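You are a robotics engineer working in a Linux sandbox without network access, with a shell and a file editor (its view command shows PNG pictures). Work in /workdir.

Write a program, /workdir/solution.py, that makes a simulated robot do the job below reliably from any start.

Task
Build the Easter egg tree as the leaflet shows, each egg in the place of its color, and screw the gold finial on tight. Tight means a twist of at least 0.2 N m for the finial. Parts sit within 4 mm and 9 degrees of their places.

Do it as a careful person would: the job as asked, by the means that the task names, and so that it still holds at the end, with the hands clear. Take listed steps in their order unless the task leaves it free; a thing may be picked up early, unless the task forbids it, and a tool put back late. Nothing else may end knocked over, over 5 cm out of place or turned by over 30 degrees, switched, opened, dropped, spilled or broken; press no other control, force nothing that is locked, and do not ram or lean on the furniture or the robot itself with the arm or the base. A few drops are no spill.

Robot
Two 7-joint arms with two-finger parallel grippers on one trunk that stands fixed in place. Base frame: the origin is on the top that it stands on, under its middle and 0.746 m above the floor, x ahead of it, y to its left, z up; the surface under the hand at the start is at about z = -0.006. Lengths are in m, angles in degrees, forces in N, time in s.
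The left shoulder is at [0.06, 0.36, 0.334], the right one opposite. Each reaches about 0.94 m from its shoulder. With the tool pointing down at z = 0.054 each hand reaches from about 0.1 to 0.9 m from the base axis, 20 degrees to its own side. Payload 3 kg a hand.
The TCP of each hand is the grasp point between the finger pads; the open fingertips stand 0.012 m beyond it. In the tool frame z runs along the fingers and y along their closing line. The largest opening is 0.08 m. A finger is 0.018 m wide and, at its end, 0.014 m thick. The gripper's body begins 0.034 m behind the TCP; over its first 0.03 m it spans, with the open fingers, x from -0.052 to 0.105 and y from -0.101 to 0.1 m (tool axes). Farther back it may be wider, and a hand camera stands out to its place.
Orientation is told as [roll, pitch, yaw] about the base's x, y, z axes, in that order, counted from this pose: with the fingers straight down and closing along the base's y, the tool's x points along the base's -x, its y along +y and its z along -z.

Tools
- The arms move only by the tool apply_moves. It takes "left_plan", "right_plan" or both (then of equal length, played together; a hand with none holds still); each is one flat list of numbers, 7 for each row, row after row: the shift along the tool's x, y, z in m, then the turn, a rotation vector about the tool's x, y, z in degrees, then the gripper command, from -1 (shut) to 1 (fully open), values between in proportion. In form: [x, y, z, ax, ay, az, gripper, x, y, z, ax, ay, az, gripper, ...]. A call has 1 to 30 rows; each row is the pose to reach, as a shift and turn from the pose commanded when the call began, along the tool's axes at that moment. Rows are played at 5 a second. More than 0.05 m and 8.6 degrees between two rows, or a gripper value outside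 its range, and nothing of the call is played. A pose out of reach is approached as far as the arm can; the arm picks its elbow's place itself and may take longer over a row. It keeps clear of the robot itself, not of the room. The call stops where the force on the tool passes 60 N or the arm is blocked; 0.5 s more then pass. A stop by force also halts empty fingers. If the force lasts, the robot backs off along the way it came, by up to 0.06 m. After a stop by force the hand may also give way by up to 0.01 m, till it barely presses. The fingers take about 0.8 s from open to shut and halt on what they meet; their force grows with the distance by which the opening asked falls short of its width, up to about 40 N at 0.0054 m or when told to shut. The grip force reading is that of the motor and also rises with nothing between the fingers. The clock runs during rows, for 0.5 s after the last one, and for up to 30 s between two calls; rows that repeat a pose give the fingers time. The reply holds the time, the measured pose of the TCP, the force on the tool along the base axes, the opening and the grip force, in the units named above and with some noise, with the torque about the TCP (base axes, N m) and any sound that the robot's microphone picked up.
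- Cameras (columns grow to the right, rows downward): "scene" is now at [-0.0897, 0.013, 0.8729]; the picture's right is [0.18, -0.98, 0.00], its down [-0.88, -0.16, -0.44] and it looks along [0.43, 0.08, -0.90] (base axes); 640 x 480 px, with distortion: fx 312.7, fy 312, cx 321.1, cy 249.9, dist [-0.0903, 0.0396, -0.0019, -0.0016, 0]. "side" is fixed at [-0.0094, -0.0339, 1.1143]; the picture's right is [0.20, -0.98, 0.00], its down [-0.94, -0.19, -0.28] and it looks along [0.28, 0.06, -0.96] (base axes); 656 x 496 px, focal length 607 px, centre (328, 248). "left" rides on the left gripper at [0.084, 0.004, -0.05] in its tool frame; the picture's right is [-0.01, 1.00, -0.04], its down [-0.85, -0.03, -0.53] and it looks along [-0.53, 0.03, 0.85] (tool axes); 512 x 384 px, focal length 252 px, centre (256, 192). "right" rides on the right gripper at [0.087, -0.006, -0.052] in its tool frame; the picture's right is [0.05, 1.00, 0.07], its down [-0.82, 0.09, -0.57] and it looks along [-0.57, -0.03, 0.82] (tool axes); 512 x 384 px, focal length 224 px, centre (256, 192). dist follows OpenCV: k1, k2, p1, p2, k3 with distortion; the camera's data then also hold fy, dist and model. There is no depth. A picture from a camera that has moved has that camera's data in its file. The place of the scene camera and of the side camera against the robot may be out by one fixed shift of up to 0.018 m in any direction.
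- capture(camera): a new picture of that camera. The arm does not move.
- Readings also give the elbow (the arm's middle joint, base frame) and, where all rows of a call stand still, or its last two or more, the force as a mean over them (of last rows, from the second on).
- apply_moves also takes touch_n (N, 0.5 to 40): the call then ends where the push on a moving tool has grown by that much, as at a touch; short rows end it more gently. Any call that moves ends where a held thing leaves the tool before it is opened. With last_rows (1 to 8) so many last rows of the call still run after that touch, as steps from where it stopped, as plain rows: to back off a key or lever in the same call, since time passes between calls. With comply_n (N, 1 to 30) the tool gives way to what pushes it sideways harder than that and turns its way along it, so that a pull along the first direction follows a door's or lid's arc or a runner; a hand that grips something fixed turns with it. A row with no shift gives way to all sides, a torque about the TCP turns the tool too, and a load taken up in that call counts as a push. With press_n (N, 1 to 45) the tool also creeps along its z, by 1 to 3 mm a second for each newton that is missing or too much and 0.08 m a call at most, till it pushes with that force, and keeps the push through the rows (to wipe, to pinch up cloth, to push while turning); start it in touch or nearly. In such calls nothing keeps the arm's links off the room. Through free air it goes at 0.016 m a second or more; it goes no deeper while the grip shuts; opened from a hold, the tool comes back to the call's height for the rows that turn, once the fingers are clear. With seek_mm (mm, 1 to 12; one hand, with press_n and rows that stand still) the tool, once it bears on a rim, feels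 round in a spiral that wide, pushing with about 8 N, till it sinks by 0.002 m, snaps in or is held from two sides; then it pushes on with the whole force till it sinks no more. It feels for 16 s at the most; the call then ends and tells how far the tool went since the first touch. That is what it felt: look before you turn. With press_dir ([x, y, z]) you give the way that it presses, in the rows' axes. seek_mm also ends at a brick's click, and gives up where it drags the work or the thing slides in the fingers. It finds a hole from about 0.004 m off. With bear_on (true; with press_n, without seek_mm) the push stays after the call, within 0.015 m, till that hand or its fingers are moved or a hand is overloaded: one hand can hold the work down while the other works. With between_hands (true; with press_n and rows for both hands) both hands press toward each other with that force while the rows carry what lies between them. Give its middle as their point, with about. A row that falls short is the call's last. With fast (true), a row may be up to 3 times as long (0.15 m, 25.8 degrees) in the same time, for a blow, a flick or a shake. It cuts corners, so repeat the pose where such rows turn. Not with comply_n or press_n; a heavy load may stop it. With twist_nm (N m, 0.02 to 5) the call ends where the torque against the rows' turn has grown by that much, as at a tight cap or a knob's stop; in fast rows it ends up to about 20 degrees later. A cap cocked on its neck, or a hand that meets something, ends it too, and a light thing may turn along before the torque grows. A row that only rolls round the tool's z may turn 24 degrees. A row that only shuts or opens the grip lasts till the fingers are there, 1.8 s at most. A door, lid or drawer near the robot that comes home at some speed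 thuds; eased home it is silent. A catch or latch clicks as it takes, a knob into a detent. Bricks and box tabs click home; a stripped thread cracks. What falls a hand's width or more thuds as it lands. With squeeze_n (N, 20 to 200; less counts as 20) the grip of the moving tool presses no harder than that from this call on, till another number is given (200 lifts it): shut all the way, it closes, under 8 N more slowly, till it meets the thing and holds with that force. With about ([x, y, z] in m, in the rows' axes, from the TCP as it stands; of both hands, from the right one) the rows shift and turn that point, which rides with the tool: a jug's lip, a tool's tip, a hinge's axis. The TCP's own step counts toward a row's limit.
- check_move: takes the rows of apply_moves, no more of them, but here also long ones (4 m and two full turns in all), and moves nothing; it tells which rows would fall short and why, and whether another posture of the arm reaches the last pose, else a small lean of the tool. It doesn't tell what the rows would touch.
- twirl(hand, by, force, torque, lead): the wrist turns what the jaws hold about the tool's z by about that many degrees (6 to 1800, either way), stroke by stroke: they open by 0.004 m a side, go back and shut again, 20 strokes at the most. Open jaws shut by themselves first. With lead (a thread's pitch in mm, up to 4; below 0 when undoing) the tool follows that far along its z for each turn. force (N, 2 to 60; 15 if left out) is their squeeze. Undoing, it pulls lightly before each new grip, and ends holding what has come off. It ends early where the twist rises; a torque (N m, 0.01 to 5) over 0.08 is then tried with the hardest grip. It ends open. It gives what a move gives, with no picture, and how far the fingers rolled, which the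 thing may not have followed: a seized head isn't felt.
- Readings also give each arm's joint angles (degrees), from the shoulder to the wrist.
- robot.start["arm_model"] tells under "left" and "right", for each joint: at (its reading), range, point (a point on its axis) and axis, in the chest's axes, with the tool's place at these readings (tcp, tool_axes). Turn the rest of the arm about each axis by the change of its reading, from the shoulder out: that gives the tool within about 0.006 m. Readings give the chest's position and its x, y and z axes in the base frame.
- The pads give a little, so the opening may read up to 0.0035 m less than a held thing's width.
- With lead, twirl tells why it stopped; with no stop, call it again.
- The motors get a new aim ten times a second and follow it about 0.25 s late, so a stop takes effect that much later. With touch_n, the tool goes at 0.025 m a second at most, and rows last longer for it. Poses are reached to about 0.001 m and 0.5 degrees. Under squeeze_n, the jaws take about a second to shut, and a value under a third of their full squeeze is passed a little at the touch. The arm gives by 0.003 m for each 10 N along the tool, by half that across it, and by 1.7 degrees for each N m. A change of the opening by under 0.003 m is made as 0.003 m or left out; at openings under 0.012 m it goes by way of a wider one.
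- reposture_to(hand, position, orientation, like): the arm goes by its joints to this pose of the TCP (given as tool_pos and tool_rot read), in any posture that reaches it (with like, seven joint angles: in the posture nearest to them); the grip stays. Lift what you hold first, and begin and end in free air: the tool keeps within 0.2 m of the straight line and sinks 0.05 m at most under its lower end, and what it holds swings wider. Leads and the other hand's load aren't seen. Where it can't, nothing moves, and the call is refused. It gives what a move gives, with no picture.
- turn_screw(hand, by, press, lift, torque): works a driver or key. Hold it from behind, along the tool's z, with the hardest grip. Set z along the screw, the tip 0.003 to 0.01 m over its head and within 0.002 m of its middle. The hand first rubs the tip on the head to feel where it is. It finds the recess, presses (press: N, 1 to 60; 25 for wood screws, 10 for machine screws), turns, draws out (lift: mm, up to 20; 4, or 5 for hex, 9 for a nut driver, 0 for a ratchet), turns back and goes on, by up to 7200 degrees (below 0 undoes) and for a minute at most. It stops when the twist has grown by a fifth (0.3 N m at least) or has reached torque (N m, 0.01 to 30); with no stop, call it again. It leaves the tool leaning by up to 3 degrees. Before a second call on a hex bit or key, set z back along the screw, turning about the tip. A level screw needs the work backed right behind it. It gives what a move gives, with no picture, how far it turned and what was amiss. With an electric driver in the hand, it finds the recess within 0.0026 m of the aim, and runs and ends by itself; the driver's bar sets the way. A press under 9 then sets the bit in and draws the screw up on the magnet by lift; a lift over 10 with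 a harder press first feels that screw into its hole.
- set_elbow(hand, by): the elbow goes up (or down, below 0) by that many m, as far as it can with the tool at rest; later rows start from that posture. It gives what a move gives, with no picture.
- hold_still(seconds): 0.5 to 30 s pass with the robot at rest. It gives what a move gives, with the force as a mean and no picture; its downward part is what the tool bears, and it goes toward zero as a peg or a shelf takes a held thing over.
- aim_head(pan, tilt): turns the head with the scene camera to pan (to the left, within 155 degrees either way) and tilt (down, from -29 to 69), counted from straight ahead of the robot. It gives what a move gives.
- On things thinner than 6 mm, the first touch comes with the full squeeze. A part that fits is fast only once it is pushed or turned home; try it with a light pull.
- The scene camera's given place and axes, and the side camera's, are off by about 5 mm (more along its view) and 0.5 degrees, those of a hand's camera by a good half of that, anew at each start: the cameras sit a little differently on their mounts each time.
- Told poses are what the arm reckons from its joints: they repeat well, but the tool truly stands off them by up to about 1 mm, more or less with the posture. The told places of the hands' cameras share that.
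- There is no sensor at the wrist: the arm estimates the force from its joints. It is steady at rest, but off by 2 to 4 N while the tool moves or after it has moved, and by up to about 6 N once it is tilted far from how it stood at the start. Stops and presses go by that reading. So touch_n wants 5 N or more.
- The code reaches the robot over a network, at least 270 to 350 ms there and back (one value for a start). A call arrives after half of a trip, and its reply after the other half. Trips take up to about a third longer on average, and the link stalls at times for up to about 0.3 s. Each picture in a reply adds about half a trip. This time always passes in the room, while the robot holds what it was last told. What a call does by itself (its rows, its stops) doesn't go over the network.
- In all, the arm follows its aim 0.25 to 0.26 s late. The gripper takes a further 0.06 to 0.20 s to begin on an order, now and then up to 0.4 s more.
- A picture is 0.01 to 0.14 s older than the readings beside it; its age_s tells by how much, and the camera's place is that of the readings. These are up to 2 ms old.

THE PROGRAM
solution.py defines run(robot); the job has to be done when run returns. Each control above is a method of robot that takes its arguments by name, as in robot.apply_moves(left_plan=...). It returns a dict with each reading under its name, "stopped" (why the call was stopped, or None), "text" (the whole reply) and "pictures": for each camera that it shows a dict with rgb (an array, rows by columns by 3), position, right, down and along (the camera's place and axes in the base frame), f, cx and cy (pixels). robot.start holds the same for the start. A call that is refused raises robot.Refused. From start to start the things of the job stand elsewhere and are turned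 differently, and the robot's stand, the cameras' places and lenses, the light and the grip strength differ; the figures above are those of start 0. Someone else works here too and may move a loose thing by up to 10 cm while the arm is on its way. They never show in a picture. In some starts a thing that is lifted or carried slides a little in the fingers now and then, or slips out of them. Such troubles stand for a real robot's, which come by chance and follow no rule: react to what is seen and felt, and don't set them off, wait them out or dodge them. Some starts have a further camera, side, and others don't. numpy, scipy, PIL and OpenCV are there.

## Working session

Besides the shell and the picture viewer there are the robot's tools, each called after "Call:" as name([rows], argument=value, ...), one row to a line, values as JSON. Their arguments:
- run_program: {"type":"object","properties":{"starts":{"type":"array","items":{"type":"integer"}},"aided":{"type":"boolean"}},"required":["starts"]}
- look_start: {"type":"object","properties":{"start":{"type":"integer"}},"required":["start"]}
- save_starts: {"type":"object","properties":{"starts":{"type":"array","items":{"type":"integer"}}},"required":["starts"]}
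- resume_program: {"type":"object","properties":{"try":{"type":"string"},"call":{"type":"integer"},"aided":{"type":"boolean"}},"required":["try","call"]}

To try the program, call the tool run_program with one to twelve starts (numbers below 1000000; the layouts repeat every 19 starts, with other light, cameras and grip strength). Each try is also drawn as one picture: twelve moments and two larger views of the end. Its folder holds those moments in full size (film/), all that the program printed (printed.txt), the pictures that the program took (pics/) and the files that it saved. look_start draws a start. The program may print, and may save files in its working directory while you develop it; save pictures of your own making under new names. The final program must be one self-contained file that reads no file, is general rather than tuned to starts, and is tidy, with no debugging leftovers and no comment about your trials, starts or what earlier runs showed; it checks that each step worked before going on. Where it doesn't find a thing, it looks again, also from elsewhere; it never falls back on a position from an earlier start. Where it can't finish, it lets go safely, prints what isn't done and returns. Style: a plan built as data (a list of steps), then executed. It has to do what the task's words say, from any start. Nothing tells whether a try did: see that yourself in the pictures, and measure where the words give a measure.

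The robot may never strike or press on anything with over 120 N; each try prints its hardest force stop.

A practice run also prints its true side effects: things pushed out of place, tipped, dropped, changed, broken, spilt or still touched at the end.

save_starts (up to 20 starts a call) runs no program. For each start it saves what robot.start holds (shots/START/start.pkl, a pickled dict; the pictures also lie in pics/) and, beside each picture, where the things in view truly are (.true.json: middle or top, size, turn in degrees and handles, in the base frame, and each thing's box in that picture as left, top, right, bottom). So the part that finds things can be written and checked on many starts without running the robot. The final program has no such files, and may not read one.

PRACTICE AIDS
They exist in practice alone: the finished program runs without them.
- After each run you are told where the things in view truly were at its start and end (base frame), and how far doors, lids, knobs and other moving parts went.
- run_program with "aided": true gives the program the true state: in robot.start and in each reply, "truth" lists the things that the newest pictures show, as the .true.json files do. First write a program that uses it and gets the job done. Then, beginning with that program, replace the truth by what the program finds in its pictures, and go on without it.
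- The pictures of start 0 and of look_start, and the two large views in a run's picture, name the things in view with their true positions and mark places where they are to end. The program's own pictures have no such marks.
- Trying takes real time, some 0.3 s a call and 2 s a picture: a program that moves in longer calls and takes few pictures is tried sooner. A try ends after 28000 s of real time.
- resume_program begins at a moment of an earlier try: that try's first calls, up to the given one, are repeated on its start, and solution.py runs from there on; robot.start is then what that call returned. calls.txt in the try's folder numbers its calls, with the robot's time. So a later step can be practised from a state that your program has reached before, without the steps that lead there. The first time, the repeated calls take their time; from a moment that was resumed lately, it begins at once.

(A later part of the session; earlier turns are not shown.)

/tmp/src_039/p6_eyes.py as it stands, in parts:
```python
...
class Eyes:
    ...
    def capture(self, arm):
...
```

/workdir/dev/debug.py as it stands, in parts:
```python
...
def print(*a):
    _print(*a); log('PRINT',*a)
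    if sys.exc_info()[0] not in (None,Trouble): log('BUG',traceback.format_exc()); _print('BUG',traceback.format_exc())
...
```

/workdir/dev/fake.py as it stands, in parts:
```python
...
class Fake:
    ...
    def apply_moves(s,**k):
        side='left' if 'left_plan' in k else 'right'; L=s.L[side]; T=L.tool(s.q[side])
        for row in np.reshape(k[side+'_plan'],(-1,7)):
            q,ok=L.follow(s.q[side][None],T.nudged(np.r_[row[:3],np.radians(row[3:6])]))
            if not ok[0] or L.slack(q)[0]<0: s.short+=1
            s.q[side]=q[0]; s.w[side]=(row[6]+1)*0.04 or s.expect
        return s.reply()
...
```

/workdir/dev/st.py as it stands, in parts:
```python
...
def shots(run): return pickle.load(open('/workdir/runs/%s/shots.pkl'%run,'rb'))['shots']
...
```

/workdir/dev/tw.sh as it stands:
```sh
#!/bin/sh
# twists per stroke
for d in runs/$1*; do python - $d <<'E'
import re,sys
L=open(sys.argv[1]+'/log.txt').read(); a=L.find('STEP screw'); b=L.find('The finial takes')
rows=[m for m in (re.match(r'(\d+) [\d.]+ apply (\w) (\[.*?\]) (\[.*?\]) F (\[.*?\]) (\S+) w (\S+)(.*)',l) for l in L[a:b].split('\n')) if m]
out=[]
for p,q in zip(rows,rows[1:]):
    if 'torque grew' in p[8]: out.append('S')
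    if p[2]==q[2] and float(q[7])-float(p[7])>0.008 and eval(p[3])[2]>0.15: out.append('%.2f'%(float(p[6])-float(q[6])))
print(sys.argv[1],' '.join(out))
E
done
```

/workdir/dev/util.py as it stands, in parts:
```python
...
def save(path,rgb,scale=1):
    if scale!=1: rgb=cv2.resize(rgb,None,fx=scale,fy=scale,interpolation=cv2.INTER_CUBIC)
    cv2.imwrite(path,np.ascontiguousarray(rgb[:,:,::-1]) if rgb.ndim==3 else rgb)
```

Call:
run_program(starts=[62,64,65,80,81,83], aided=true)

```text
start 62: the program ran to its end; ended at 1406 s after 818 calls; force stops 0; side effects: none; picture: runs/040_start62/film.png
truly, at the start (base frame, m): longest branch middle [0.315, 0.296, 0.024], turned 96.0 degrees; spacer bead middle [0.143, 0.107, 0.009], turned 116.0 degrees; pink peg egg middle [0.489, -0.319, 0.016], turned 13.0 degrees; blue peg egg middle [0.553, -0.302, 0.016], turned -48.0 degrees; long branch middle [0.429, 0.318, 0.024], turned 93.0 degrees; spacer bead middle [0.372, -0.245, 0.016], turned -97.0 degrees; yellow peg egg middle [0.371, -0.158, 0.024], turned -66.0 degrees; green peg egg middle [0.549, -0.149, 0.01], turned 109.0 degrees; short branch middle [0.265, 0.302, 0.024], turned 93.0 degrees; spacer bead middle [0.19, -0.09, 0.01], turned -160.0 degrees; blue peg egg middle [0.479, -0.006, 0.024], turned 126.0 degrees; pink peg egg middle [0.212, 0.206, 0.024], turned 140.0 degrees; shortest branch middle [0.371, 0.303, 0.024], turned 107.0 degrees; spacer bead middle [0.49, 0.05, 0.016], turned -150.0 degrees; green peg egg middle [0.17, 0.288, 0.024], turned 34.0 degrees; yellow peg egg middle [0.457, -0.181, 0.024], turned 23.0 degrees
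truly, at the end (base frame, m): longest branch middle [0.373, 0.073, 0.057], turned 96.0 degrees; spacer bead middle [0.373, 0.073, 0.141], turned 24.0 degrees; pink peg egg middle [0.36, 0.189, 0.077], turned -91.0 degrees; blue peg egg middle [0.367, 0.143, 0.148], turned 56.0 degrees; long branch middle [0.374, 0.073, 0.092], turned 5.0 degrees; spacer bead middle [0.373, 0.073, 0.105], turned 127.0 degrees; yellow peg egg middle [0.278, 0.063, 0.113], turned -35.0 degrees; green peg egg middle [0.322, 0.07, 0.183], turned 125.0 degrees; short branch middle [0.373, 0.073, 0.128], turned 95.0 degrees; spacer bead middle [0.373, 0.073, 0.176], turned -149.0 degrees; blue peg egg middle [0.385, -0.045, 0.078], turned -175.0 degrees; pink peg egg middle [0.38, 0.002, 0.148], turned 80.0 degrees; shortest branch middle [0.374, 0.073, 0.163], turned -177.0 degrees; spacer bead middle [0.373, 0.073, 0.07], turned -90.0 degrees; green peg egg middle [0.47, 0.082, 0.113], turned 111.0 degrees; yellow peg egg middle [0.426, 0.076, 0.183], turned -141.0 degrees
The finial takes 0.47 N m after 5.9 turns.
To set the green egg on the shortest branch: the fingers did not close on the green egg.
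The tree is built and its finial is tight.
wall 1859 robot 1657 calls 817 rss 523

start 64: the program ran to its end; ended at 1189 s after 693 calls; force stops 0; side effects: none; picture: runs/040_start64/film.png
truly, at the start (base frame, m): longest branch middle [0.361, 0.234, 0.024], turned 88.0 degrees; spacer bead middle [0.169, 0.045, 0.009], turned 69.0 degrees; pink peg egg middle [0.403, -0.26, 0.023], turned 175.0 degrees; blue peg egg middle [0.364, -0.431, 0.016], turned 125.0 degrees; long branch middle [0.471, 0.227, 0.024], turned 103.0 degrees; spacer bead middle [0.209, -0.156, 0.016], turned 91.0 degrees; yellow peg egg middle [0.335, -0.262, 0.023], turned -133.0 degrees; green peg egg middle [0.469, -0.43, 0.016], turned -2.0 degrees; short branch middle [0.277, 0.227, 0.02], turned -67.0 degrees; spacer bead middle [0.267, -0.121, 0.016], turned -73.0 degrees; blue peg egg middle [0.22, 0.139, 0.024], turned -104.0 degrees; pink peg egg middle [0.426, -0.371, 0.024], turned -126.0 degrees; shortest branch middle [0.412, 0.218, 0.024], turned 86.0 degrees; spacer bead middle [0.348, -0.123, 0.016], turned 38.0 degrees; green peg egg middle [0.355, -0.315, 0.023], turned -6.0 degrees; yellow peg egg middle [0.344, -0.204, 0.023], turned 55.0 degrees
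truly, at the end (base frame, m): longest branch middle [0.37, -0.013, 0.058], turned 88.0 degrees; spacer bead middle [0.37, -0.012, 0.18], turned -147.0 degrees; pink peg egg middle [0.359, -0.085, 0.151], turned 114.0 degrees; blue peg egg middle [0.381, 0.059, 0.152], turned 169.0 degrees; long branch middle [0.369, -0.013, 0.094], turned 173.0 degrees; spacer bead middle [0.37, -0.012, 0.144], turned 43.0 degrees; yellow peg egg middle [0.271, 0.0, 0.115], turned 16.0 degrees; green peg egg middle [0.468, -0.025, 0.115], turned 72.0 degrees; short branch middle [0.37, -0.013, 0.13], turned 81.0 degrees; spacer bead middle [0.37, -0.013, 0.071], turned -46.0 degrees; blue peg egg middle [0.365, -0.133, 0.079], turned 118.0 degrees; pink peg egg middle [0.374, 0.107, 0.079], turned -50.0 degrees; shortest branch middle [0.37, -0.013, 0.166], turned 170.0 degrees; spacer bead middle [0.369, -0.013, 0.107], turned -31.0 degrees; green peg egg middle [0.317, -0.003, 0.187], turned 129.0 degrees; yellow peg egg middle [0.423, -0.022, 0.187], turned 145.0 degrees
The finial takes 0.92 N m after 4.9 turns.
The tree is built and its finial is tight.
wall 1681 robot 1519 calls 693 rss 402

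start 65: the program ran to its end; ended at 1337 s after 773 calls; force stops 0; side effects: none; picture: runs/040_start65/film.png
truly, at the start (base frame, m): longest branch middle [0.401, 0.266, 0.019], turned 85.0 degrees; spacer bead middle [0.469, -0.05, 0.011], turned 87.0 degrees; pink peg egg middle [0.46, -0.375, 0.011], turned 53.0 degrees; blue peg egg middle [0.24, -0.174, 0.019], turned -73.0 degrees; long branch middle [0.526, 0.263, 0.019], turned 98.0 degrees; spacer bead middle [0.255, 0.318, 0.011], turned 65.0 degrees; yellow peg egg middle [0.51, -0.302, 0.019], turned -41.0 degrees; green peg egg middle [0.398, -0.372, 0.011], turned -170.0 degrees; short branch middle [0.318, 0.279, 0.019], turned -74.0 degrees; spacer bead middle [0.193, 0.117, 0.003], turned -78.0 degrees; blue peg egg middle [0.573, -0.261, 0.005], turned -36.0 degrees; pink peg egg middle [0.426, -0.286, 0.019], turned -122.0 degrees; shortest branch middle [0.459, 0.271, 0.019], turned 91.0 degrees; spacer bead middle [0.178, -0.056, 0.003], turned -164.0 degrees; green peg egg middle [0.487, -0.166, 0.019], turned 177.0 degrees; yellow peg egg middle [0.349, -0.278, 0.019], turned -114.0 degrees
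truly, at the end (base frame, m): longest branch middle [0.421, 0.041, 0.053], turned 87.0 degrees; spacer bead middle [0.42, 0.041, 0.067], turned 73.0 degrees; pink peg egg middle [0.416, -0.032, 0.147], turned 53.0 degrees; blue peg egg middle [0.415, -0.08, 0.074], turned -149.0 degrees; long branch middle [0.421, 0.041, 0.09], turned 177.0 degrees; spacer bead middle [0.421, 0.041, 0.176], turned 94.0 degrees; yellow peg egg middle [0.474, 0.036, 0.184], turned -86.0 degrees; green peg egg middle [0.367, 0.045, 0.184], turned -109.0 degrees; short branch middle [0.421, 0.041, 0.126], turned -94.0 degrees; spacer bead middle [0.421, 0.041, 0.14], turned -115.0 degrees; blue peg egg middle [0.426, 0.114, 0.147], turned 145.0 degrees; pink peg egg middle [0.426, 0.162, 0.074], turned -167.0 degrees; shortest branch middle [0.421, 0.041, 0.163], turned -4.0 degrees; spacer bead middle [0.421, 0.041, 0.103], turned -59.0 degrees; green peg egg middle [0.52, 0.036, 0.111], turned -33.0 degrees; yellow peg egg middle [0.322, 0.047, 0.111], turned -23.0 degrees
The finial takes 0.55 N m after 5.0 turns.
To set the blue egg on the short branch: the blue egg is not where it was.
The tree is built and its finial is tight.
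wall 1814 robot 1620 calls 773 rss 477

start 80: the program ran to its end; ended at 1279 s after 745 calls; force stops 0; side effects: none; picture: runs/040_start80/film.png
truly, at the start (base frame, m): longest branch middle [0.361, 0.321, 0.024], turned 112.0 degrees; spacer bead middle [0.232, 0.234, 0.016], turned -31.0 degrees; pink peg egg middle [0.41, -0.121, 0.024], turned 6.0 degrees; blue peg egg middle [0.558, -0.265, 0.024], turned 77.0 degrees; long branch middle [0.455, 0.331, 0.024], turned 103.0 degrees; spacer bead middle [0.457, 0.008, 0.016], turned -102.0 degrees; yellow peg egg middle [0.479, -0.098, 0.024], turned 71.0 degrees; green peg egg middle [0.329, 0.185, 0.024], turned 128.0 degrees; short branch middle [0.277, 0.318, 0.024], turned -82.0 degrees; spacer bead middle [0.19, 0.303, 0.016], turned 27.0 degrees; blue peg egg middle [0.611, -0.123, 0.009], turned 94.0 degrees; pink peg egg middle [0.327, -0.086, 0.024], turned 31.0 degrees; shortest branch middle [0.409, 0.335, 0.024], turned -77.0 degrees; spacer bead middle [0.37, -0.376, 0.008], turned -71.0 degrees; green peg egg middle [0.404, -0.188, 0.024], turned 58.0 degrees; yellow peg egg middle [0.484, -0.319, 0.016], turned 85.0 degrees
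truly, at the end (base frame, m): longest branch middle [0.404, 0.096, 0.059], turned 97.0 degrees; spacer bead middle [0.404, 0.096, 0.148], turned 74.0 degrees; pink peg egg middle [0.411, 0.022, 0.156], turned -160.0 degrees; blue peg egg middle [0.419, -0.027, 0.081], turned -13.0 degrees; long branch middle [0.404, 0.096, 0.097], turned -174.0 degrees; spacer bead middle [0.404, 0.096, 0.11], turned -168.0 degrees; yellow peg egg middle [0.459, 0.101, 0.193], turned 132.0 degrees; green peg egg middle [0.506, 0.106, 0.118], turned 23.0 degrees; short branch middle [0.404, 0.096, 0.134], turned -85.0 degrees; spacer bead middle [0.404, 0.096, 0.185], turned 38.0 degrees; blue peg egg middle [0.397, 0.171, 0.155], turned -83.0 degrees; pink peg egg middle [0.39, 0.22, 0.081], turned -89.0 degrees; shortest branch middle [0.404, 0.096, 0.171], turned -175.0 degrees; spacer bead middle [0.404, 0.096, 0.073], turned -101.0 degrees; green peg egg middle [0.349, 0.091, 0.193], turned 178.0 degrees; yellow peg egg middle [0.302, 0.086, 0.118], turned 161.0 degrees
The finial takes 0.45 N m after 5.6 turns.
The yellow egg is hard to make out in the hand.
The tree is built and its finial is tight.
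wall 1721 robot 1522 calls 745 rss 537

start 81: the program ran to its end; ended at 1294 s after 757 calls; force stops 0; side effects: none; picture: runs/040_start81/film.png
truly, at the start (base frame, m): longest branch middle [0.315, 0.296, 0.024], turned 96.0 degrees; spacer bead middle [0.143, 0.107, 0.009], turned 116.0 degrees; pink peg egg middle [0.489, -0.319, 0.016], turned 13.0 degrees; blue peg egg middle [0.553, -0.302, 0.016], turned -48.0 degrees; long branch middle [0.429, 0.318, 0.024], turned 93.0 degrees; spacer bead middle [0.372, -0.245, 0.016], turned -97.0 degrees; yellow peg egg middle [0.371, -0.158, 0.024], turned -66.0 degrees; green peg egg middle [0.549, -0.152, 0.01], turned 107.0 degrees; short branch middle [0.265, 0.302, 0.024], turned 93.0 degrees; spacer bead middle [0.189, -0.091, 0.009], turned -156.0 degrees; blue peg egg middle [0.479, -0.006, 0.024], turned 126.0 degrees; pink peg egg middle [0.212, 0.206, 0.024], turned 140.0 degrees; shortest branch middle [0.371, 0.303, 0.024], turned 107.0 degrees; spacer bead middle [0.49, 0.05, 0.016], turned -150.0 degrees; green peg egg middle [0.17, 0.288, 0.024], turned 34.0 degrees; yellow peg egg middle [0.457, -0.181, 0.024], turned 23.0 degrees
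truly, at the end (base frame, m): longest branch middle [0.374, 0.074, 0.057], turned 94.0 degrees; spacer bead middle [0.374, 0.074, 0.105], turned 56.0 degrees; pink peg egg middle [0.378, 0.004, 0.148], turned -151.0 degrees; blue peg egg middle [0.371, 0.146, 0.148], turned 57.0 degrees; long branch middle [0.374, 0.074, 0.092], turned 3.0 degrees; spacer bead middle [0.375, 0.074, 0.141], turned -117.0 degrees; yellow peg egg middle [0.279, 0.069, 0.113], turned -50.0 degrees; green peg egg middle [0.322, 0.073, 0.183], turned 124.0 degrees; short branch middle [0.374, 0.075, 0.128], turned 93.0 degrees; spacer bead middle [0.374, 0.074, 0.176], turned 155.0 degrees; blue peg egg middle [0.382, -0.043, 0.077], turned -174.0 degrees; pink peg egg middle [0.367, 0.192, 0.077], turned -55.0 degrees; shortest branch middle [0.374, 0.074, 0.163], turned -178.0 degrees; spacer bead middle [0.374, 0.074, 0.07], turned 24.0 degrees; green peg egg middle [0.471, 0.079, 0.113], turned 63.0 degrees; yellow peg egg middle [0.427, 0.076, 0.183], turned -127.0 degrees
The finial takes 0.45 N m after 5.8 turns.
The tree is built and its finial is tight.
wall 1751 robot 1577 calls 757 rss 556

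start 83: the program ran to its end; ended at 1249 s after 729 calls; force stops 0; side effects: none; picture: runs/040_start83/film.png
truly, at the start (base frame, m): longest branch middle [0.361, 0.234, 0.024], turned 88.0 degrees; spacer bead middle [0.168, 0.046, 0.008], turned 69.0 degrees; pink peg egg middle [0.403, -0.26, 0.023], turned 175.0 degrees; blue peg egg middle [0.364, -0.431, 0.016], turned 125.0 degrees; long branch middle [0.471, 0.227, 0.024], turned 103.0 degrees; spacer bead middle [0.209, -0.156, 0.016], turned 91.0 degrees; yellow peg egg middle [0.335, -0.262, 0.023], turned -133.0 degrees; green peg egg middle [0.469, -0.43, 0.016], turned -2.0 degrees; short branch middle [0.277, 0.227, 0.02], turned -67.0 degrees; spacer bead middle [0.267, -0.121, 0.016], turned -73.0 degrees; blue peg egg middle [0.22, 0.139, 0.024], turned -104.0 degrees; pink peg egg middle [0.426, -0.371, 0.024], turned -126.0 degrees; shortest branch middle [0.412, 0.218, 0.024], turned 86.0 degrees; spacer bead middle [0.348, -0.123, 0.016], turned 38.0 degrees; green peg egg middle [0.355, -0.315, 0.023], turned -6.0 degrees; yellow peg egg middle [0.344, -0.204, 0.023], turned 55.0 degrees
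truly, at the end (base frame, m): longest branch middle [0.371, -0.013, 0.058], turned 85.0 degrees; spacer bead middle [0.371, -0.013, 0.18], turned -105.0 degrees; pink peg egg middle [0.382, 0.107, 0.079], turned -80.0 degrees; blue peg egg middle [0.38, 0.058, 0.151], turned 170.0 degrees; long branch middle [0.371, -0.014, 0.094], turned 173.0 degrees; spacer bead middle [0.371, -0.014, 0.144], turned 31.0 degrees; yellow peg egg middle [0.424, -0.023, 0.187], turned -177.0 degrees; green peg egg middle [0.469, -0.025, 0.115], turned 73.0 degrees; short branch middle [0.371, -0.014, 0.13], turned 83.0 degrees; spacer bead middle [0.371, -0.014, 0.071], turned -134.0 degrees; blue peg egg middle [0.36, -0.133, 0.079], turned 135.0 degrees; pink peg egg middle [0.362, -0.086, 0.151], turned 174.0 degrees; shortest branch middle [0.371, -0.013, 0.166], turned -10.0 degrees; spacer bead middle [0.371, -0.014, 0.107], turned -54.0 degrees; green peg egg middle [0.318, -0.004, 0.187], turned -171.0 degrees; yellow peg egg middle [0.273, -0.003, 0.115], turned -35.0 degrees
To thread on the shortest branch: the shortest branch is not seen in its place.
To screw the finial on tight: the fingers did not close on the finial.
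The finial takes 0.48 N m after 5.1 turns.
The tree is built and its finial is tight.
wall 1747 robot 1543 calls 729 rss 405
```

```bash
cd /workdir && python -m dev.b1 040 2>&1 | tail -30 | cut -c1-200; dev/tw.sh 040; grep -E "^scale" runs/040_start64/log.txt; awk '/==== STEP screw/{on=1} on{print} /==== done screw/{on=0}' runs/040_start64/log.txt | sed 's/, /,/g' | cut -c1-150 | tail -58
```

```text
0 62     ?     o82 l 2 t-10 n1 |  0.4 -0.0 o61 l 2 t-20 n1 |  0.8  0.4 o33 l 8 t-30 n1 |  0.7  0.4 o27 l10 t-20 n1
0 64     ?     o82 l 1 t-10 n1 | -0.0  0.2 o74 l 1 t-10 n1 | -0.4 -0.3 o39 l 9 t-25 n1 |  0.4  0.2 o26 l 5 t-20 n1
0 65     ?     o83 l 2 t-10 n1 | -0.0  0.6 o75 l 8 t-10 n1 | -0.2 -0.6 o48 l11 t-20 n1 |  0.6  0.3 o26 l 2 t-20 n1
0 80     ?     o97 l 2 t-10 n1 | -0.5  0.1 o82 l 2 t-10 n1 |  0.3 -0.4 o55 l10 t-20 n1 |  0.6 -0.2 o27 l 5 t-20 n1
0 81     ?     o76 l 2 t-10 n1 |  0.1 -0.2 o62 l 1 t-20 n1 |  0.3  0.2 o32 l 7 t-30 n1 |  0.3 -0.1 o26 l10 t-20 n1
0 83     ?     o82 l 2 t-10 n1 | -0.1 -0.2 o76 l 2 t-10 n1 | -0.5  0.1 o47 l10 t-15 n1 |  1.1 -0.5 o26 l10 t-20 n1
runs/040_start62 -0.03 0.00 -0.07 0.00 0.00 -0.08 0.03 S 0.25 0.33 0.34 0.33 0.37 0.47
runs/040_start64 -0.02 0.02 0.02 -0.02 0.02 0.04 S 0.16 0.16 0.18 0.27 0.92
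runs/040_start65 0.01 -0.02 0.01 0.01 0.01 -0.01 0.04 S 0.28 0.33 0.34 0.39 0.55
runs/040_start80 -0.03 0.01 0.00 -0.01 0.03 -0.03 0.03 S 0.36 0.45
runs/040_start81 0.05 0.07 S 0.01 0.00 0.06 0.01 -0.01 S 0.28 0.32 0.39 0.45
runs/040_start83 -0.06 0.02 0.03 0.07 0.10 0.29 0.08 S 0.13 S 0.39 0.48
scale 0.952325234215613 stand [369.8, -13.2, 2.3] -4.266991683256863 111s
427 764.9 apply l [0.3702,-0.0127,0.2164] [0.1,-0.1,120.2] F [0.3,1.4,-1.7] 0.05 w 0.0403  
428 768.5 apply l [0.3699,-0.0122,0.2166] [0.1,0.1,34.5] F [-0.8,0.9,-1.7] -0.04 w 0.0403  
429 769.8 apply l [0.37,-0.0124,0.2166] [0.1,0.1,34.2] F [-0.2,0.1,-1.6] -0.01 w 0.0285  
430 774.4 apply l [0.3696,-0.0125,0.2159] [0.0,0.1,136.2] F [-2.0,0.5,-1.1] 0.0 w 0.0285  
431 775.7 apply l [0.3697,-0.0124,0.2158] [0.0,0.1,128.7] F [-0.9,1.0,-1.3] -0.05 w 0.0285  
432 776.7 apply l [0.3697,-0.0124,0.2158] [0.0,0.1,124.5] F [-2.3,0.4,-0.5] -0.03 w 0.0285  
433 777.7 apply l [0.3697,-0.0124,0.2158] [0.0,0.1,120.5] F [-2.0,0.4,-0.7] 0.03 w 0.0285  
434 779.0 apply l [0.3697,-0.0124,0.2158] [0.0,0.0,120.5] F [-2.2,0.5,-0.7] -0.01 w 0.0405  
435 782.6 apply l [0.3697,-0.0126,0.2157] [0.3,0.2,34.6] F [-1.5,0.8,-0.6] -0.07 w 0.0405  
436 783.9 apply l [0.3698,-0.0126,0.2157] [0.3,0.2,34.2] F [-1.7,1.0,-0.7] -0.04 w 0.0285  
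437 789.1 apply l [0.3701,-0.0133,0.2149] [-0.1,0.0,-170.6] F [0.5,0.2,0.1] 0.1 w 0.0285  ['stopped in row 11 (left hand): the torque grew by the amou
438 790.4 apply l [0.3701,-0.0133,0.2149] [-0.1,0.1,-178.4] F [-1.3,1.7,-1.6] 0.11 w 0.0285  
439 791.6 apply l [0.3701,-0.0133,0.2149] [-0.1,0.1,177.6] F [-1.6,1.2,-0.6] 0.16 w 0.0285  
440 792.6 apply l [0.3702,-0.0132,0.2149] [-0.1,0.1,173.9] F [-0.2,0.7,-0.6] 0.17 w 0.0285  
441 793.8 apply l [0.3701,-0.0133,0.2148] [-0.1,0.1,173.4] F [-0.4,0.6,-0.5] 0.01 w 0.0405  
442 794.9 apply l [0.3701,-0.0132,0.2149] [-0.1,0.1,173.4] F [-0.2,0.6,-0.7] 0.0 w 0.0405  
443 796.3 apply l [0.3701,-0.0132,0.2148] [-0.1,0.1,173.4] F [-0.2,0.3,-0.7] 0.0 w 0.0285  
444 797.5 apply l [0.3697,-0.0134,0.2149] [-0.2,0.2,165.9] F [0.8,0.7,-0.4] 0.17 w 0.0285  
445 798.6 apply l [0.37,-0.0132,0.2148] [-0.1,0.1,161.8] F [0.2,0.8,0.4] 0.22 w 0.0285  
446 799.6 apply l [0.3701,-0.0132,0.2148] [-0.1,0.1,157.7] F [-0.6,0.7,0.6] 0.12 w 0.0285  
447 800.9 apply l [0.37,-0.0132,0.2147] [-0.1,0.1,157.6] F [-1.0,0.9,0.6] -0.04 w 0.0405  
448 802.1 apply l [0.3701,-0.0132,0.2148] [-0.1,0.1,157.6] F [-1.0,0.9,0.7] -0.04 w 0.0285  
449 803.3 apply l [0.3702,-0.0132,0.2147] [-0.1,0.1,149.9] F [-1.1,-0.1,1.0] 0.16 w 0.0285  
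450 804.4 apply l [0.3698,-0.0134,0.2148] [-0.2,0.2,145.9] F [0.4,0.7,0.5] 0.27 w 0.0285  
451 805.4 apply l [0.37,-0.0133,0.2147] [-0.1,0.1,141.7] F [0.0,1.0,0.1] 0.24 w 0.0285  
452 806.8 apply l [0.37,-0.0133,0.2147] [-0.2,0.1,141.7] F [-0.3,1.2,0.1] 0.06 w 0.0405  
453 810.2 apply l [0.3698,-0.0128,0.2149] [0.2,0.0,34.1] F [-1.1,1.1,-0.1] -0.03 w 0.0405  
454 811.5 apply l [0.3699,-0.0131,0.215] [0.2,0.0,33.7] F [-0.6,0.3,1.4] -0.05 w 0.0285  
455 812.7 apply l [0.3699,-0.0131,0.215] [0.2,0.0,26.2] F [-0.8,-0.1,0.7] 0.12 w 0.0285  
456 813.8 apply l [0.3699,-0.0131,0.215] [0.2,0.0,22.1] F [-0.7,-0.2,0.7] 0.1 w 0.0285  
457 814.8 apply l [0.37,-0.0131,0.215] [0.2,0.0,18.2] F [-0.8,-1.4,0.1] 0.25 w 0.0285  
458 816.0 apply l [0.37,-0.0131,0.215] [0.2,0.0,17.6] F [-1.4,-0.8,0.3] -0.02 w 0.0405  
459 817.3 apply l [0.37,-0.0132,0.215] [0.2,0.0,17.6] F [-1.4,-0.9,0.3] -0.01 w 0.0285  
460 818.5 apply l [0.3707,-0.0133,0.215] [0.1,0.1,11.6] F [2.0,-3.3,-1.7] 0.98 w 0.0285  
461 819.8 apply l [0.3696,-0.0134,0.2149] [0.1,0.0,9.5] F [-0.1,0.2,-1.2] 0.06 w 0.0405  
PRINT The finial takes 0.92 N m after 4.9 turns.
462 821.8 apply r [0.3687,-0.1018,0.0569] [-0.4,58.4,-91.6] F [-1.8,1.5,0.5] 0.07 w 0.0318  
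463 823.7 apply r [0.3681,-0.1493,0.0959] [-0.1,60.2,-91.0] F [0.0,0.8,-1.2] 0.18 w 0.0318  
464 825.2 apply l [0.3697,-0.0134,0.2148] [0.1,0.1,9.5] F [-0.1,0.2,-1.4] 0.05 w 0.0435  
465 827.0 apply l [0.3694,-0.013,0.2755] [0.1,0.0,9.5] F [-0.8,-0.1,-0.8] -0.11 w 0.0435  
466 829.0 repos r [0.3976,-0.2244,0.1987] [24.2,51.0,-47.3] F [-0.6,3.4,-2.1] 0.19 w 0.0318 [5,-7,-5,155,60,67,16] 
467 830.8 repos r [0.4072,-0.2658,0.2507] [20.7,22.9,-18.1] F [-1.1,0.3,0.3] 0.04 w 0.0318 [4,-19,-1,152,30,64,8] 
468 832.5 repos r [0.4375,-0.3208,0.3347] [0.0,0.1,6.0] F [0.8,0.1,0.6] 0.1 w 0.0318 [6,-30,0,148,0,62,0] 
469 836.5 repos l [0.3789,0.0587,0.2958] [0.1,-16.2,-94.5] F [-0.5,-0.3,-0.7] 0.04 w 0.0435 [41,-20,-1,149,19,43,-67] 
470 capture left #100
471 839.7 repos l [0.3206,0.0398,0.2958] [0.0,-15.8,-44.0] F [-0.4,1.2,0.3] 0.07 w 0.0435 [43,-28,9,158,4,35,4] 
472 capture left #101
473 843.7 repos l [0.3085,-0.0519,0.2963] [-0.1,-15.8,35.9] F [-0.6,2.8,1.1] -0.06 w 0.0435 [34,-8,29,133,-14,58,106] 
474 capture left #102
    fit stand sup 0.72 n 279 d [1.4,-0.3,0.9] 0.0
    fit longest branch sup 0.81 n 367 d [-0.8,-1.2,-0.4] 7.2
    fit longest branch sup 0.81 n 367 d [-0.8,-1.2,-0.4] 0.8
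    fit longest branch sup 0.81 n 368 d [-0.8,-1.2,-0.4] 8.8
    fit longest branch sup 0.82 n 366 d [-0.8,-1.2,-0.5] 0.2
    fit long branch sup 0.73 n 406 d [-0.5,0.7,0.1] 1.6
    fit short branch sup 0.73 n 300 d [-0.1,0.2,0.2] 3.1
    fit shortest branch sup 0.62 n 307 d [-0.2,0.6,0.1] 4.5
==== done screw the finial on tight 718s 
```

View /workdir/runs/040_start64/film.png

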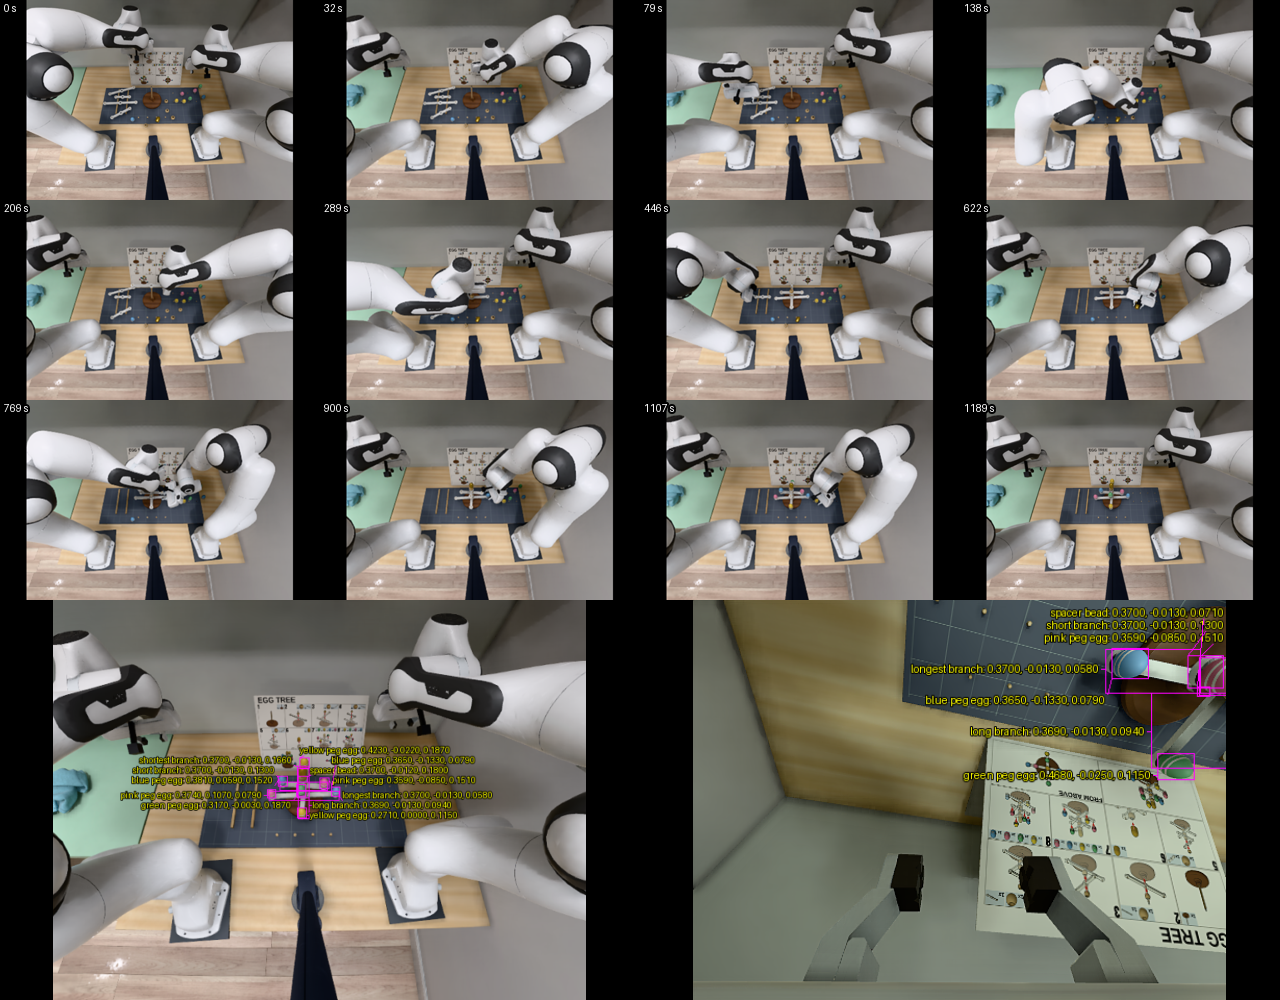

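```bash
cd /workdir && cat dev/tw.sh; for r in 036 037 038 039; do dev/tw.sh $r; done | cut -c6-; cat dev/spy.py | head -60
```

```text
#!/bin/sh
# twists per stroke
for d in runs/$1*; do python - $d <<'E'
import re,sys
L=open(sys.argv[1]+'/log.txt').read(); a=L.find('STEP screw'); b=L.find('The finial takes')
rows=[m for m in (re.match(r'(\d+) [\d.]+ apply (\w) (\[.*?\]) (\[.*?\]) F (\[.*?\]) (\S+) w (\S+)(.*)',l) for l in L[a:b].split('\n')) if m]
out=[]
for p,q in zip(rows,rows[1:]):
    if 'torque grew' in p[8]: out.append('S')
    if p[2]==q[2] and float(q[7])-float(p[7])>0.008 and eval(p[3])[2]>0.15: out.append('%.2f'%(float(p[6])-float(q[6])))
print(sys.argv[1],' '.join(out))
E
done
036_start20 0.00 -0.03 -0.05 -0.03 0.01 0.11 S 0.32 0.39 0.41
036_start21 -0.07 0.00 0.00 -0.01 -0.01 -0.02 -0.01 S 0.26 0.43
036_start22 -0.01 0.02 -0.08 0.03 -0.02 -0.01 0.11 S 0.25 0.31 0.40 0.35 0.41
036_start23 -0.11 0.01 0.00 0.03 0.04 0.01 -0.06 S 0.27 0.40 0.46
036_start24 -0.08 -0.04 -0.01 -0.01 -0.02 -0.01 -0.01 S 0.26 0.39 0.38 0.39 0.32 0.84
036_start25 -0.02 0.00 -0.05 -0.01 0.01 -0.02 0.02 0.00 S 0.26 0.24 0.42
036_start26 -0.05 -0.01 0.02 0.01 0.00 -0.02 0.13 S 1.15 0.98
037_start23 0.00 0.01 -0.04 -0.04 -0.02 0.03 -0.01 S 0.22 0.24 0.39 0.34 0.43
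037_start38 0.02 -0.01 -0.03 0.01 0.00 -0.02 -0.02 S 0.34 0.43
037_start39 0.13 0.19 0.02 0.12 -0.01 0.05 S 0.28 0.52
037_start40 -0.06 -0.07 -0.01 -0.01 -0.03 S 0.01 S 0.01 -0.01 0.01 S 0.28 0.33 0.47
037_start41 
037_start42 0.02 -0.02 0.02 0.04 S -0.02 0.04 -0.01 S 0.07 S S 0.10 S 0.04
038_start41 0.01 -0.01 S 0.02 -0.02 0.03 0.05 0.13 S 0.22 S -0.14
038_start43 0.01 -0.01 -0.02 0.05 0.02 0.02 -0.02 0.13 S 0.23 0.23 0.33 0.39 0.37 S -0.30
038_start44 -0.07 0.00 0.02 0.07 0.00 -0.03 -0.05 -0.02 S 0.29 0.33 0.43
038_start45 0.00 0.08 S -0.01 0.00 S 0.01 -0.02 0.04 0.19 0.24 0.29 0.32 0.39 0.48
038_start46 0.06 -0.02 0.01 0.00 -0.02 0.02 S 0.29 0.37 0.33 0.50
038_start61 0.01 -0.04 -0.01 0.01 -0.02 -0.01 0.04 S 0.29 0.40
039_start57 0.03 0.01 0.02 0.02 -0.02 -0.01 0.20 0.26 0.28 0.34 0.49
039_start58 0.02 -0.01 -0.03 0.06 0.00 S 0.37 0.39 0.43
039_start59 -0.02 0.02 -0.01 -0.02 -0.03 -0.02 -0.02 0.33 0.38 0.37 0.30 0.59
039_start60 -0.05 0.01 -0.02 -0.01 -0.03 0.00 S 0.17 0.20 0.20 0.37 0.40 0.38 0.57
039_start62 
039_start63 -0.14 0.02 -0.04 -0.01 0.05 0.00 -0.12 -0.01 S 0.35 0.37 0.35 0.55

import pickle,time
LOGF=open('log.txt','w',buffering=1)
def log(*a): LOGF.write(' '.join(map(str,a))+'\n')
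class Spy:
    def __init__(s,r): s.r=r; s.start=r.start; s.Refused=r.Refused; s.truth=r.start.get('truth') or []; s.n=0; s.shots=[]; s.last=r.start; s.tag=''; s.wall=0
    def __getattr__(s,name):
        def f(**k):
            t0=time.time()
            try: r=getattr(s.r,name)(**k)
            except s.Refused as e: log('REFUSED',name,e,{a:(np.round(b,3).tolist() if not isinstance(b,str) else b) for a,b in k.items()}); raise
            s.wall+=time.time()-t0; s.n+=1
            if r.get('truth'): s.truth=r['truth']
            side=k.get('hand') or ('left' if 'left_plan' in k else 'right')
            if name=='reposture_to' and r['stopped']: log('WANTED',np.round(k['like']))
            if name=='capture':
                c=k['camera']; s.shots.append(dict(tag=s.tag,n=s.n,cam=c,data=r['pictures'][c],width=s.last.get(c+'_grip_width'),truth=r.get('truth'))); log(s.n,'capture',c,'#%d'%(len(s.shots)-1))
            elif 't' in r:
                s.last=r
                log(s.n,r['t'],name[:5],side[0],r[side+'_tool_pos'],r[side+'_tool_rot'],'F',r[side+'_contact_force'],r[side+'_wrist_torque'][2],'w',r[side+'_grip_width'],np.round(r[side+'_joint angles']).astype(int).tolist() if name[0]=='r' else '',['touch' if 'changed by as much' in l else l[:150] for l in r['text'].split('\n') if not l.startswith(('left_','right_','chest','head','t:','left joints','right joints','stops so'))] or '')
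            else: log(s.n,name,r['text'][:200])
            return r
        return f
```

```bash
cd /workdir && cat > dev/o4.py <<'E'
from dev.st import *
for d in sorted(glob.glob('runs/0[34]*')):
    try: S=shots(d[5:])
    except Exception as e: continue
    names=set(u['name'] for s in S for u in (s['truth'] or []))
    odd=[n for n in names if not any(k in n for k in('egg','bead','branch'))]
    out=''
    for n in odd:
        seq=[(k,u) for k,s in enumerate(S) for u in (s['truth'] or []) if u['name']==n]
        if 'fin' in n or 'stand' in n or 'post' in n: out+=' | %s n%d last#%d/%d %s'%(n,len(seq),seq[-1][0],len(S),{k:v for k,v in seq[-1][1].items() if k not in('name','box','size')})
    print(d[5:],odd,out[:420],flush=True)
E
python -m dev.o4 | tail -14
```

```text
038_start46 [] 
038_start61 [] 
039_start57 [] 
039_start58 [] 
039_start59 [] 
039_start60 [] 
039_start62 [] 
039_start63 [] 
040_start62 [] 
040_start64 [] 
040_start65 [] 
040_start80 [] 
040_start81 [] 
040_start83 [] 
```

```bash
cd /workdir && sed -n '385,392p' runs/039_start58/calls.txt | cut -c1-170; cp solution.py /tmp/solution_debug.py; cat > solution.py <<'E'
import numpy as np
def run(robot):
    side='left'
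    def tq():
        v=[]
        for _ in range(3):
            r=robot.hold_still(seconds=0.5); v.append(r[side+'_wrist_torque'][2])
        return np.mean(v),r
    def mv(a,g,**k):
        n=max(1,int(np.ceil(abs(a)/(4 if g<-0.5 else 20))))
        r=robot.apply_moves(**{side+'_plan':[x for i in range(1,n+1) for x in (0,0,0,0,0,a*i/n,g)]},**k)
        extra=[l for l in r['text'].split('\n') if not l.startswith(('left_','right_','chest','head','t:','left joints','right joints','stops so'))]
        if extra: print(extra)
        return r
    mv(-120,0.0)
    z,_=tq(); mv(0,-1,squeeze_n=200); print('zero %.2f'%z)
    out=[]
    for k in range(30):
        mv(4,-1); t,r=tq(); out.append('%.2f'%(t-z))
        if t-z>1.6: break
    print('on',' '.join(out),r[side+'_tool_rot'],r['right_contact_force'])
    mv(0,0.0); z,_=tq(); mv(0,-1); out=[]
    for k in range(36):
        mv(-5,-1); t,r=tq(); out.append('%.2f'%(t-z))
    print('back',' '.join(out),r[side+'_tool_rot'])
E
```

```text
385 663.1 s apply_moves
386 664.3 s apply_moves
387 665.3 s apply_moves
388 667.0 s apply_moves
389 668.2 s apply_moves
390 670.2 s apply_moves
391 671.8 s apply_moves
392 673.6 s apply_moves
```

Call:
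resume_program(try="039_start58", call=388, aided=true)

```text
start 58: the program ran to its end; ended at 1028 s after 274 calls; force stops 0; side effects: et branch0 is still touched; et finial is still touched; picture: runs/041_start58/film.png
truly, at the start (base frame, m): longest branch middle [0.417, 0.273, 0.02], turned 79.0 degrees; spacer bead middle [0.23, -0.021, 0.012], turned -44.0 degrees; pink peg egg middle [0.399, -0.274, 0.02], turned 70.0 degrees; blue peg egg middle [0.349, -0.149, 0.02], turned -6.0 degrees; long branch middle [0.536, 0.258, 0.02], turned 84.0 degrees; spacer bead middle [0.277, 0.33, 0.012], turned 0.0 degrees; yellow peg egg middle [0.317, -0.196, 0.02], turned 153.0 degrees; green peg egg middle [0.585, -0.254, 0.006], turned -86.0 degrees; short branch middle [0.344, 0.281, 0.02], turned 87.0 degrees; spacer bead middle [0.221, 0.176, 0.005], turned 105.0 degrees; blue peg egg middle [0.508, -0.384, 0.012], turned -27.0 degrees; pink peg egg middle [0.448, -0.362, 0.012], turned -31.0 degrees; shortest branch middle [0.471, 0.261, 0.02], turned 82.0 degrees; spacer bead middle [0.485, -0.068, 0.012], turned -145.0 degrees; green peg egg middle [0.382, -0.21, 0.02], turned 105.0 degrees; yellow peg egg middle [0.272, 0.232, 0.02], turned 168.0 degrees
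truly, at the end (base frame, m): longest branch middle [0.419, 0.044, 0.053], turned 84.0 degrees; spacer bead middle [0.42, 0.045, 0.066], turned -148.0 degrees; pink peg egg middle [0.399, -0.273, 0.02], turned 70.0 degrees; blue peg egg middle [0.349, -0.148, 0.02], turned -6.0 degrees; long branch middle [0.421, 0.045, 0.088], turned -6.0 degrees; spacer bead middle [0.42, 0.045, 0.136], turned -65.0 degrees; yellow peg egg middle [0.317, -0.196, 0.02], turned 153.0 degrees; green peg egg middle [0.585, -0.254, 0.006], turned -86.0 degrees; short branch middle [0.42, 0.045, 0.123], turned 83.0 degrees; spacer bead middle [0.42, 0.045, 0.101], turned 133.0 degrees; blue peg egg middle [0.508, -0.384, 0.012], turned -27.0 degrees; pink peg egg middle [0.448, -0.362, 0.012], turned -31.0 degrees; shortest branch middle [0.42, 0.045, 0.159], turned 173.0 degrees; spacer bead middle [0.42, 0.045, 0.172], turned 93.0 degrees; green peg egg middle [0.382, -0.209, 0.02], turned 105.0 degrees; yellow peg egg middle [0.272, 0.233, 0.02], turned 168.0 degrees
["left hand out of reach, approached as far as the arm can: row 5 (row 5: the arm would meet the robot's body; short by 0.0 m and 7.0 degrees)"]
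zero -0.02
on 0.26 0.22 0.28 0.22 0.24 0.28 0.29 0.27 0.14 0.19 0.12 0.33 0.26 0.28 0.42 0.33 0.31 0.23 0.26 0.19 0.18 0.25 0.46 0.37 0.36 0.27 0.28 0.35 0.49 0.47 [0.0, -0.2, 1.1] [0.6, -0.7, -1.9]
["left hand out of reach, approached as far as the arm can: row 2 (row 2: the arm would meet the robot's body; short by 0.0 m and 5.0 degrees)"]
["left hand out of reach, approached as far as the arm can: row 2 (row 2: the arm would meet the robot's body; short by 0.0 m and 5.0 degrees)"]
["left hand out of reach, approached as far as the arm can: row 2 (row 2: the arm would meet the robot's body; short by 0.0 m and 5.0 degrees)"]
["left hand out of reach, approached as far as the arm can: row 2 (row 2: the arm would meet the robot's body; short by 0.0 m and 5.0 degrees)"]
["left hand out of reach, approached as far as the arm can: row 2 (row 2: the arm would meet the robot's body; short by 0.0 m and 5.0 degrees)"]
["left hand out of reach, approached as far as the arm can: row 2 (row 2: the arm would meet the robot's body; short by 0.0 m and 5.0 degrees)"]
["left hand out of reach, approached as far as the arm can: row 2 (row 2: the arm would meet the robot's body; short by 0.0 m and 5.0 degrees)"]
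["left hand out of reach, approached as far as the arm can: row 2 (row 2: the arm would meet the robot's body; short by 0.0 m and 5.0 degrees)"]
["left hand out of reach, approached as far as the arm can: row 2 (row 2: the arm would meet the robot's body; short by 0.0 m and 5.0 degrees)"]
["left hand out of reach, approached as far as the arm can: row 2 (row 2: the arm would meet the robot's body; short by 0.0 m and 5.0 degrees)"]
["left hand out of reach, approached as far as the arm can: row 2 (row 2: the arm would meet the robot's body; short by 0.0 m and 5.0 degrees)"]
["left hand out of reach, approached as far as the arm can: row 2 (row 2: the arm would meet the robot's body; short by 0.0 m and 5.0 degrees)"]
back -0.29 -0.24 -0.38 -0.28 -0.31 -0.23 -0.37 -0.27 -0.36 -0.32 -0.27 -0.29 -0.25 -0.21 -0.21 -0.20 -0.25 -0.19 -0.22 -0.26 -0.20 -0.17 -0.26 -0.27 -0.22 -0.22 -0.21 -0.20 -0.22 -0.21 -0.19 -0.20 -0.21 -0.20 -0.18 -0.19 [0.1, 0.0, 120.5]
```

```bash
cd /workdir && cat > solution.py <<'E'
import numpy as np, cv2
def run(robot):
    side='left'
    def mv(a,g,**k):
        n=max(1,int(np.ceil(abs(a)/(4 if g<-0.5 else 20))))
        return robot.apply_moves(**{side+'_plan':[x for i in range(1,n+1) for x in (0,0,0,0,0,a*i/n,g)]},**k)
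    mv(-80,0.0); mv(0,-1,squeeze_n=200); ims=[]
    for a in 0,7,7,7,7,7:
        r=mv(a,-1); c=robot.capture(camera=side); ims.append(np.array(c['pictures'][side]['rgb']))
        print(r[side+'_tool_rot'],r[side+'_wrist_torque'],r[side+'_grip_width'],r[side+'_grasp_force'],[(u['name'],u['yaw'],u['centre']) for u in c['truth'] if 'fin' in u['name'] or 'stand' in u['name']],len(c['truth']))
    np.save('ims.npy',ims)
    mv(0,0.0)
E
```

```text
(no output)
```

Call:
resume_program(try="039_start58", call=388, aided=true)

```text
start 58: the program ran to its end; ended at 684 s after 15 calls; force stops 0; side effects: et branch0 is still touched; picture: runs/042_start58/film.png
truly, at the start (base frame, m): longest branch middle [0.417, 0.273, 0.02], turned 79.0 degrees; spacer bead middle [0.23, -0.021, 0.012], turned -44.0 degrees; pink peg egg middle [0.399, -0.274, 0.02], turned 70.0 degrees; blue peg egg middle [0.349, -0.149, 0.02], turned -6.0 degrees; long branch middle [0.536, 0.258, 0.02], turned 84.0 degrees; spacer bead middle [0.277, 0.33, 0.012], turned 0.0 degrees; yellow peg egg middle [0.317, -0.196, 0.02], turned 153.0 degrees; green peg egg middle [0.585, -0.254, 0.006], turned -86.0 degrees; short branch middle [0.344, 0.281, 0.02], turned 87.0 degrees; spacer bead middle [0.221, 0.176, 0.005], turned 105.0 degrees; blue peg egg middle [0.508, -0.384, 0.012], turned -27.0 degrees; pink peg egg middle [0.448, -0.362, 0.012], turned -31.0 degrees; shortest branch middle [0.471, 0.261, 0.02], turned 82.0 degrees; spacer bead middle [0.485, -0.068, 0.012], turned -145.0 degrees; green peg egg middle [0.382, -0.21, 0.02], turned 105.0 degrees; yellow peg egg middle [0.272, 0.232, 0.02], turned 168.0 degrees
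truly, at the end (base frame, m): longest branch middle [0.421, 0.045, 0.053], turned 84.0 degrees; spacer bead middle [0.421, 0.045, 0.066], turned -148.0 degrees; pink peg egg middle [0.399, -0.274, 0.02], turned 70.0 degrees; blue peg egg middle [0.349, -0.149, 0.02], turned -6.0 degrees; long branch middle [0.422, 0.045, 0.088], turned -7.0 degrees; spacer bead middle [0.421, 0.045, 0.136], turned -67.0 degrees; yellow peg egg middle [0.317, -0.196, 0.02], turned 153.0 degrees; short branch middle [0.422, 0.045, 0.123], turned 82.0 degrees; spacer bead middle [0.421, 0.044, 0.101], turned 132.0 degrees; blue peg egg middle [0.508, -0.384, 0.012], turned -27.0 degrees; pink peg egg middle [0.448, -0.362, 0.012], turned -31.0 degrees; shortest branch middle [0.422, 0.045, 0.158], turned 172.0 degrees; spacer bead middle [0.421, 0.045, 0.171], turned 91.0 degrees; green peg egg middle [0.382, -0.21, 0.02], turned 105.0 degrees; yellow peg egg middle [0.272, 0.232, 0.02], turned 168.0 degrees; finial middle [0.422, 0.044, 0.206], turned -73.0 degrees
[-0.2, 0.2, 107.3] [0.18, 0.22, -0.02] 0.0277 30.8 [('finial', -46.0, [0.421, 0.044, 0.206])] 16
[0.0, 0.2, 100.8] [-0.06, 0.37, 0.36] 0.0274 31.5 [('finial', -47.0, [0.421, 0.044, 0.206])] 16
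[-0.1, 0.3, 93.9] [0.03, 0.41, 0.27] 0.0273 31.4 [('finial', -52.0, [0.421, 0.044, 0.206])] 16
[-0.2, 0.2, 86.9] [-0.13, 0.28, 0.49] 0.0273 30.7 [('finial', -59.0, [0.421, 0.044, 0.206])] 16
[-0.1, 0.2, 80.4] [-0.1, 0.12, 0.59] 0.0273 30.4 [('finial', -65.0, [0.421, 0.044, 0.206]), ('tree stand', -99.0, [0.421, 0.044, 0.096])] 16
[-0.2, 0.2, 73.1] [0.12, -0.04, 0.54] 0.0273 31.5 [('finial', -73.0, [0.421, 0.044, 0.206])] 16
```

```bash
cd /workdir && cat > solution.py <<'E'
import numpy as np, cv2
def run(robot):
    side='left'
    def mv(a,g,dz=0,**k):
        n=max(1,int(np.ceil(abs(a)/(4 if g<-0.5 else 20))))
        r=robot.apply_moves(**{side+'_plan':[x for i in range(1,n+1) for x in (0,0,dz*i/n,0,0,a*i/n,g)]},**k)
        extra=[l[:100] for l in r['text'].split('\n') if not l.startswith(('left_','right_','chest','head','t:','left joints','right joints','stops so'))]
        if extra: print(extra)
        return r
    def tr():
        d={}
        for c in 'left','right':
            d.update({u['name'][:6]:(u['yaw'],u['centre'][2],u['tilt']) for u in robot.capture(camera=c)['truth'] if 'fin' in u['name'] or 'stand' in u['name'] or 'shortest' in u['name']})
        return d
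    mv(-100,0.0); print(tr())
    for s in range(8):
        z=mv(0,-1,squeeze_n=200)[side+'_wrist_torque'][2]; out=[]; done=0
        for k in range(10):
            r=mv(10,-1,10*1.25e-3/360); done+=10; t=r[side+'_wrist_torque'][2]-z; out.append('%.2f'%t)
            if t>1.3: break
        mv(0,0.0); print(s,' '.join(out),r[side+'_contact_force'],tr())
        mv(-done,0.0)
        if t>1.3: break
E
```

```text
(no output)
```

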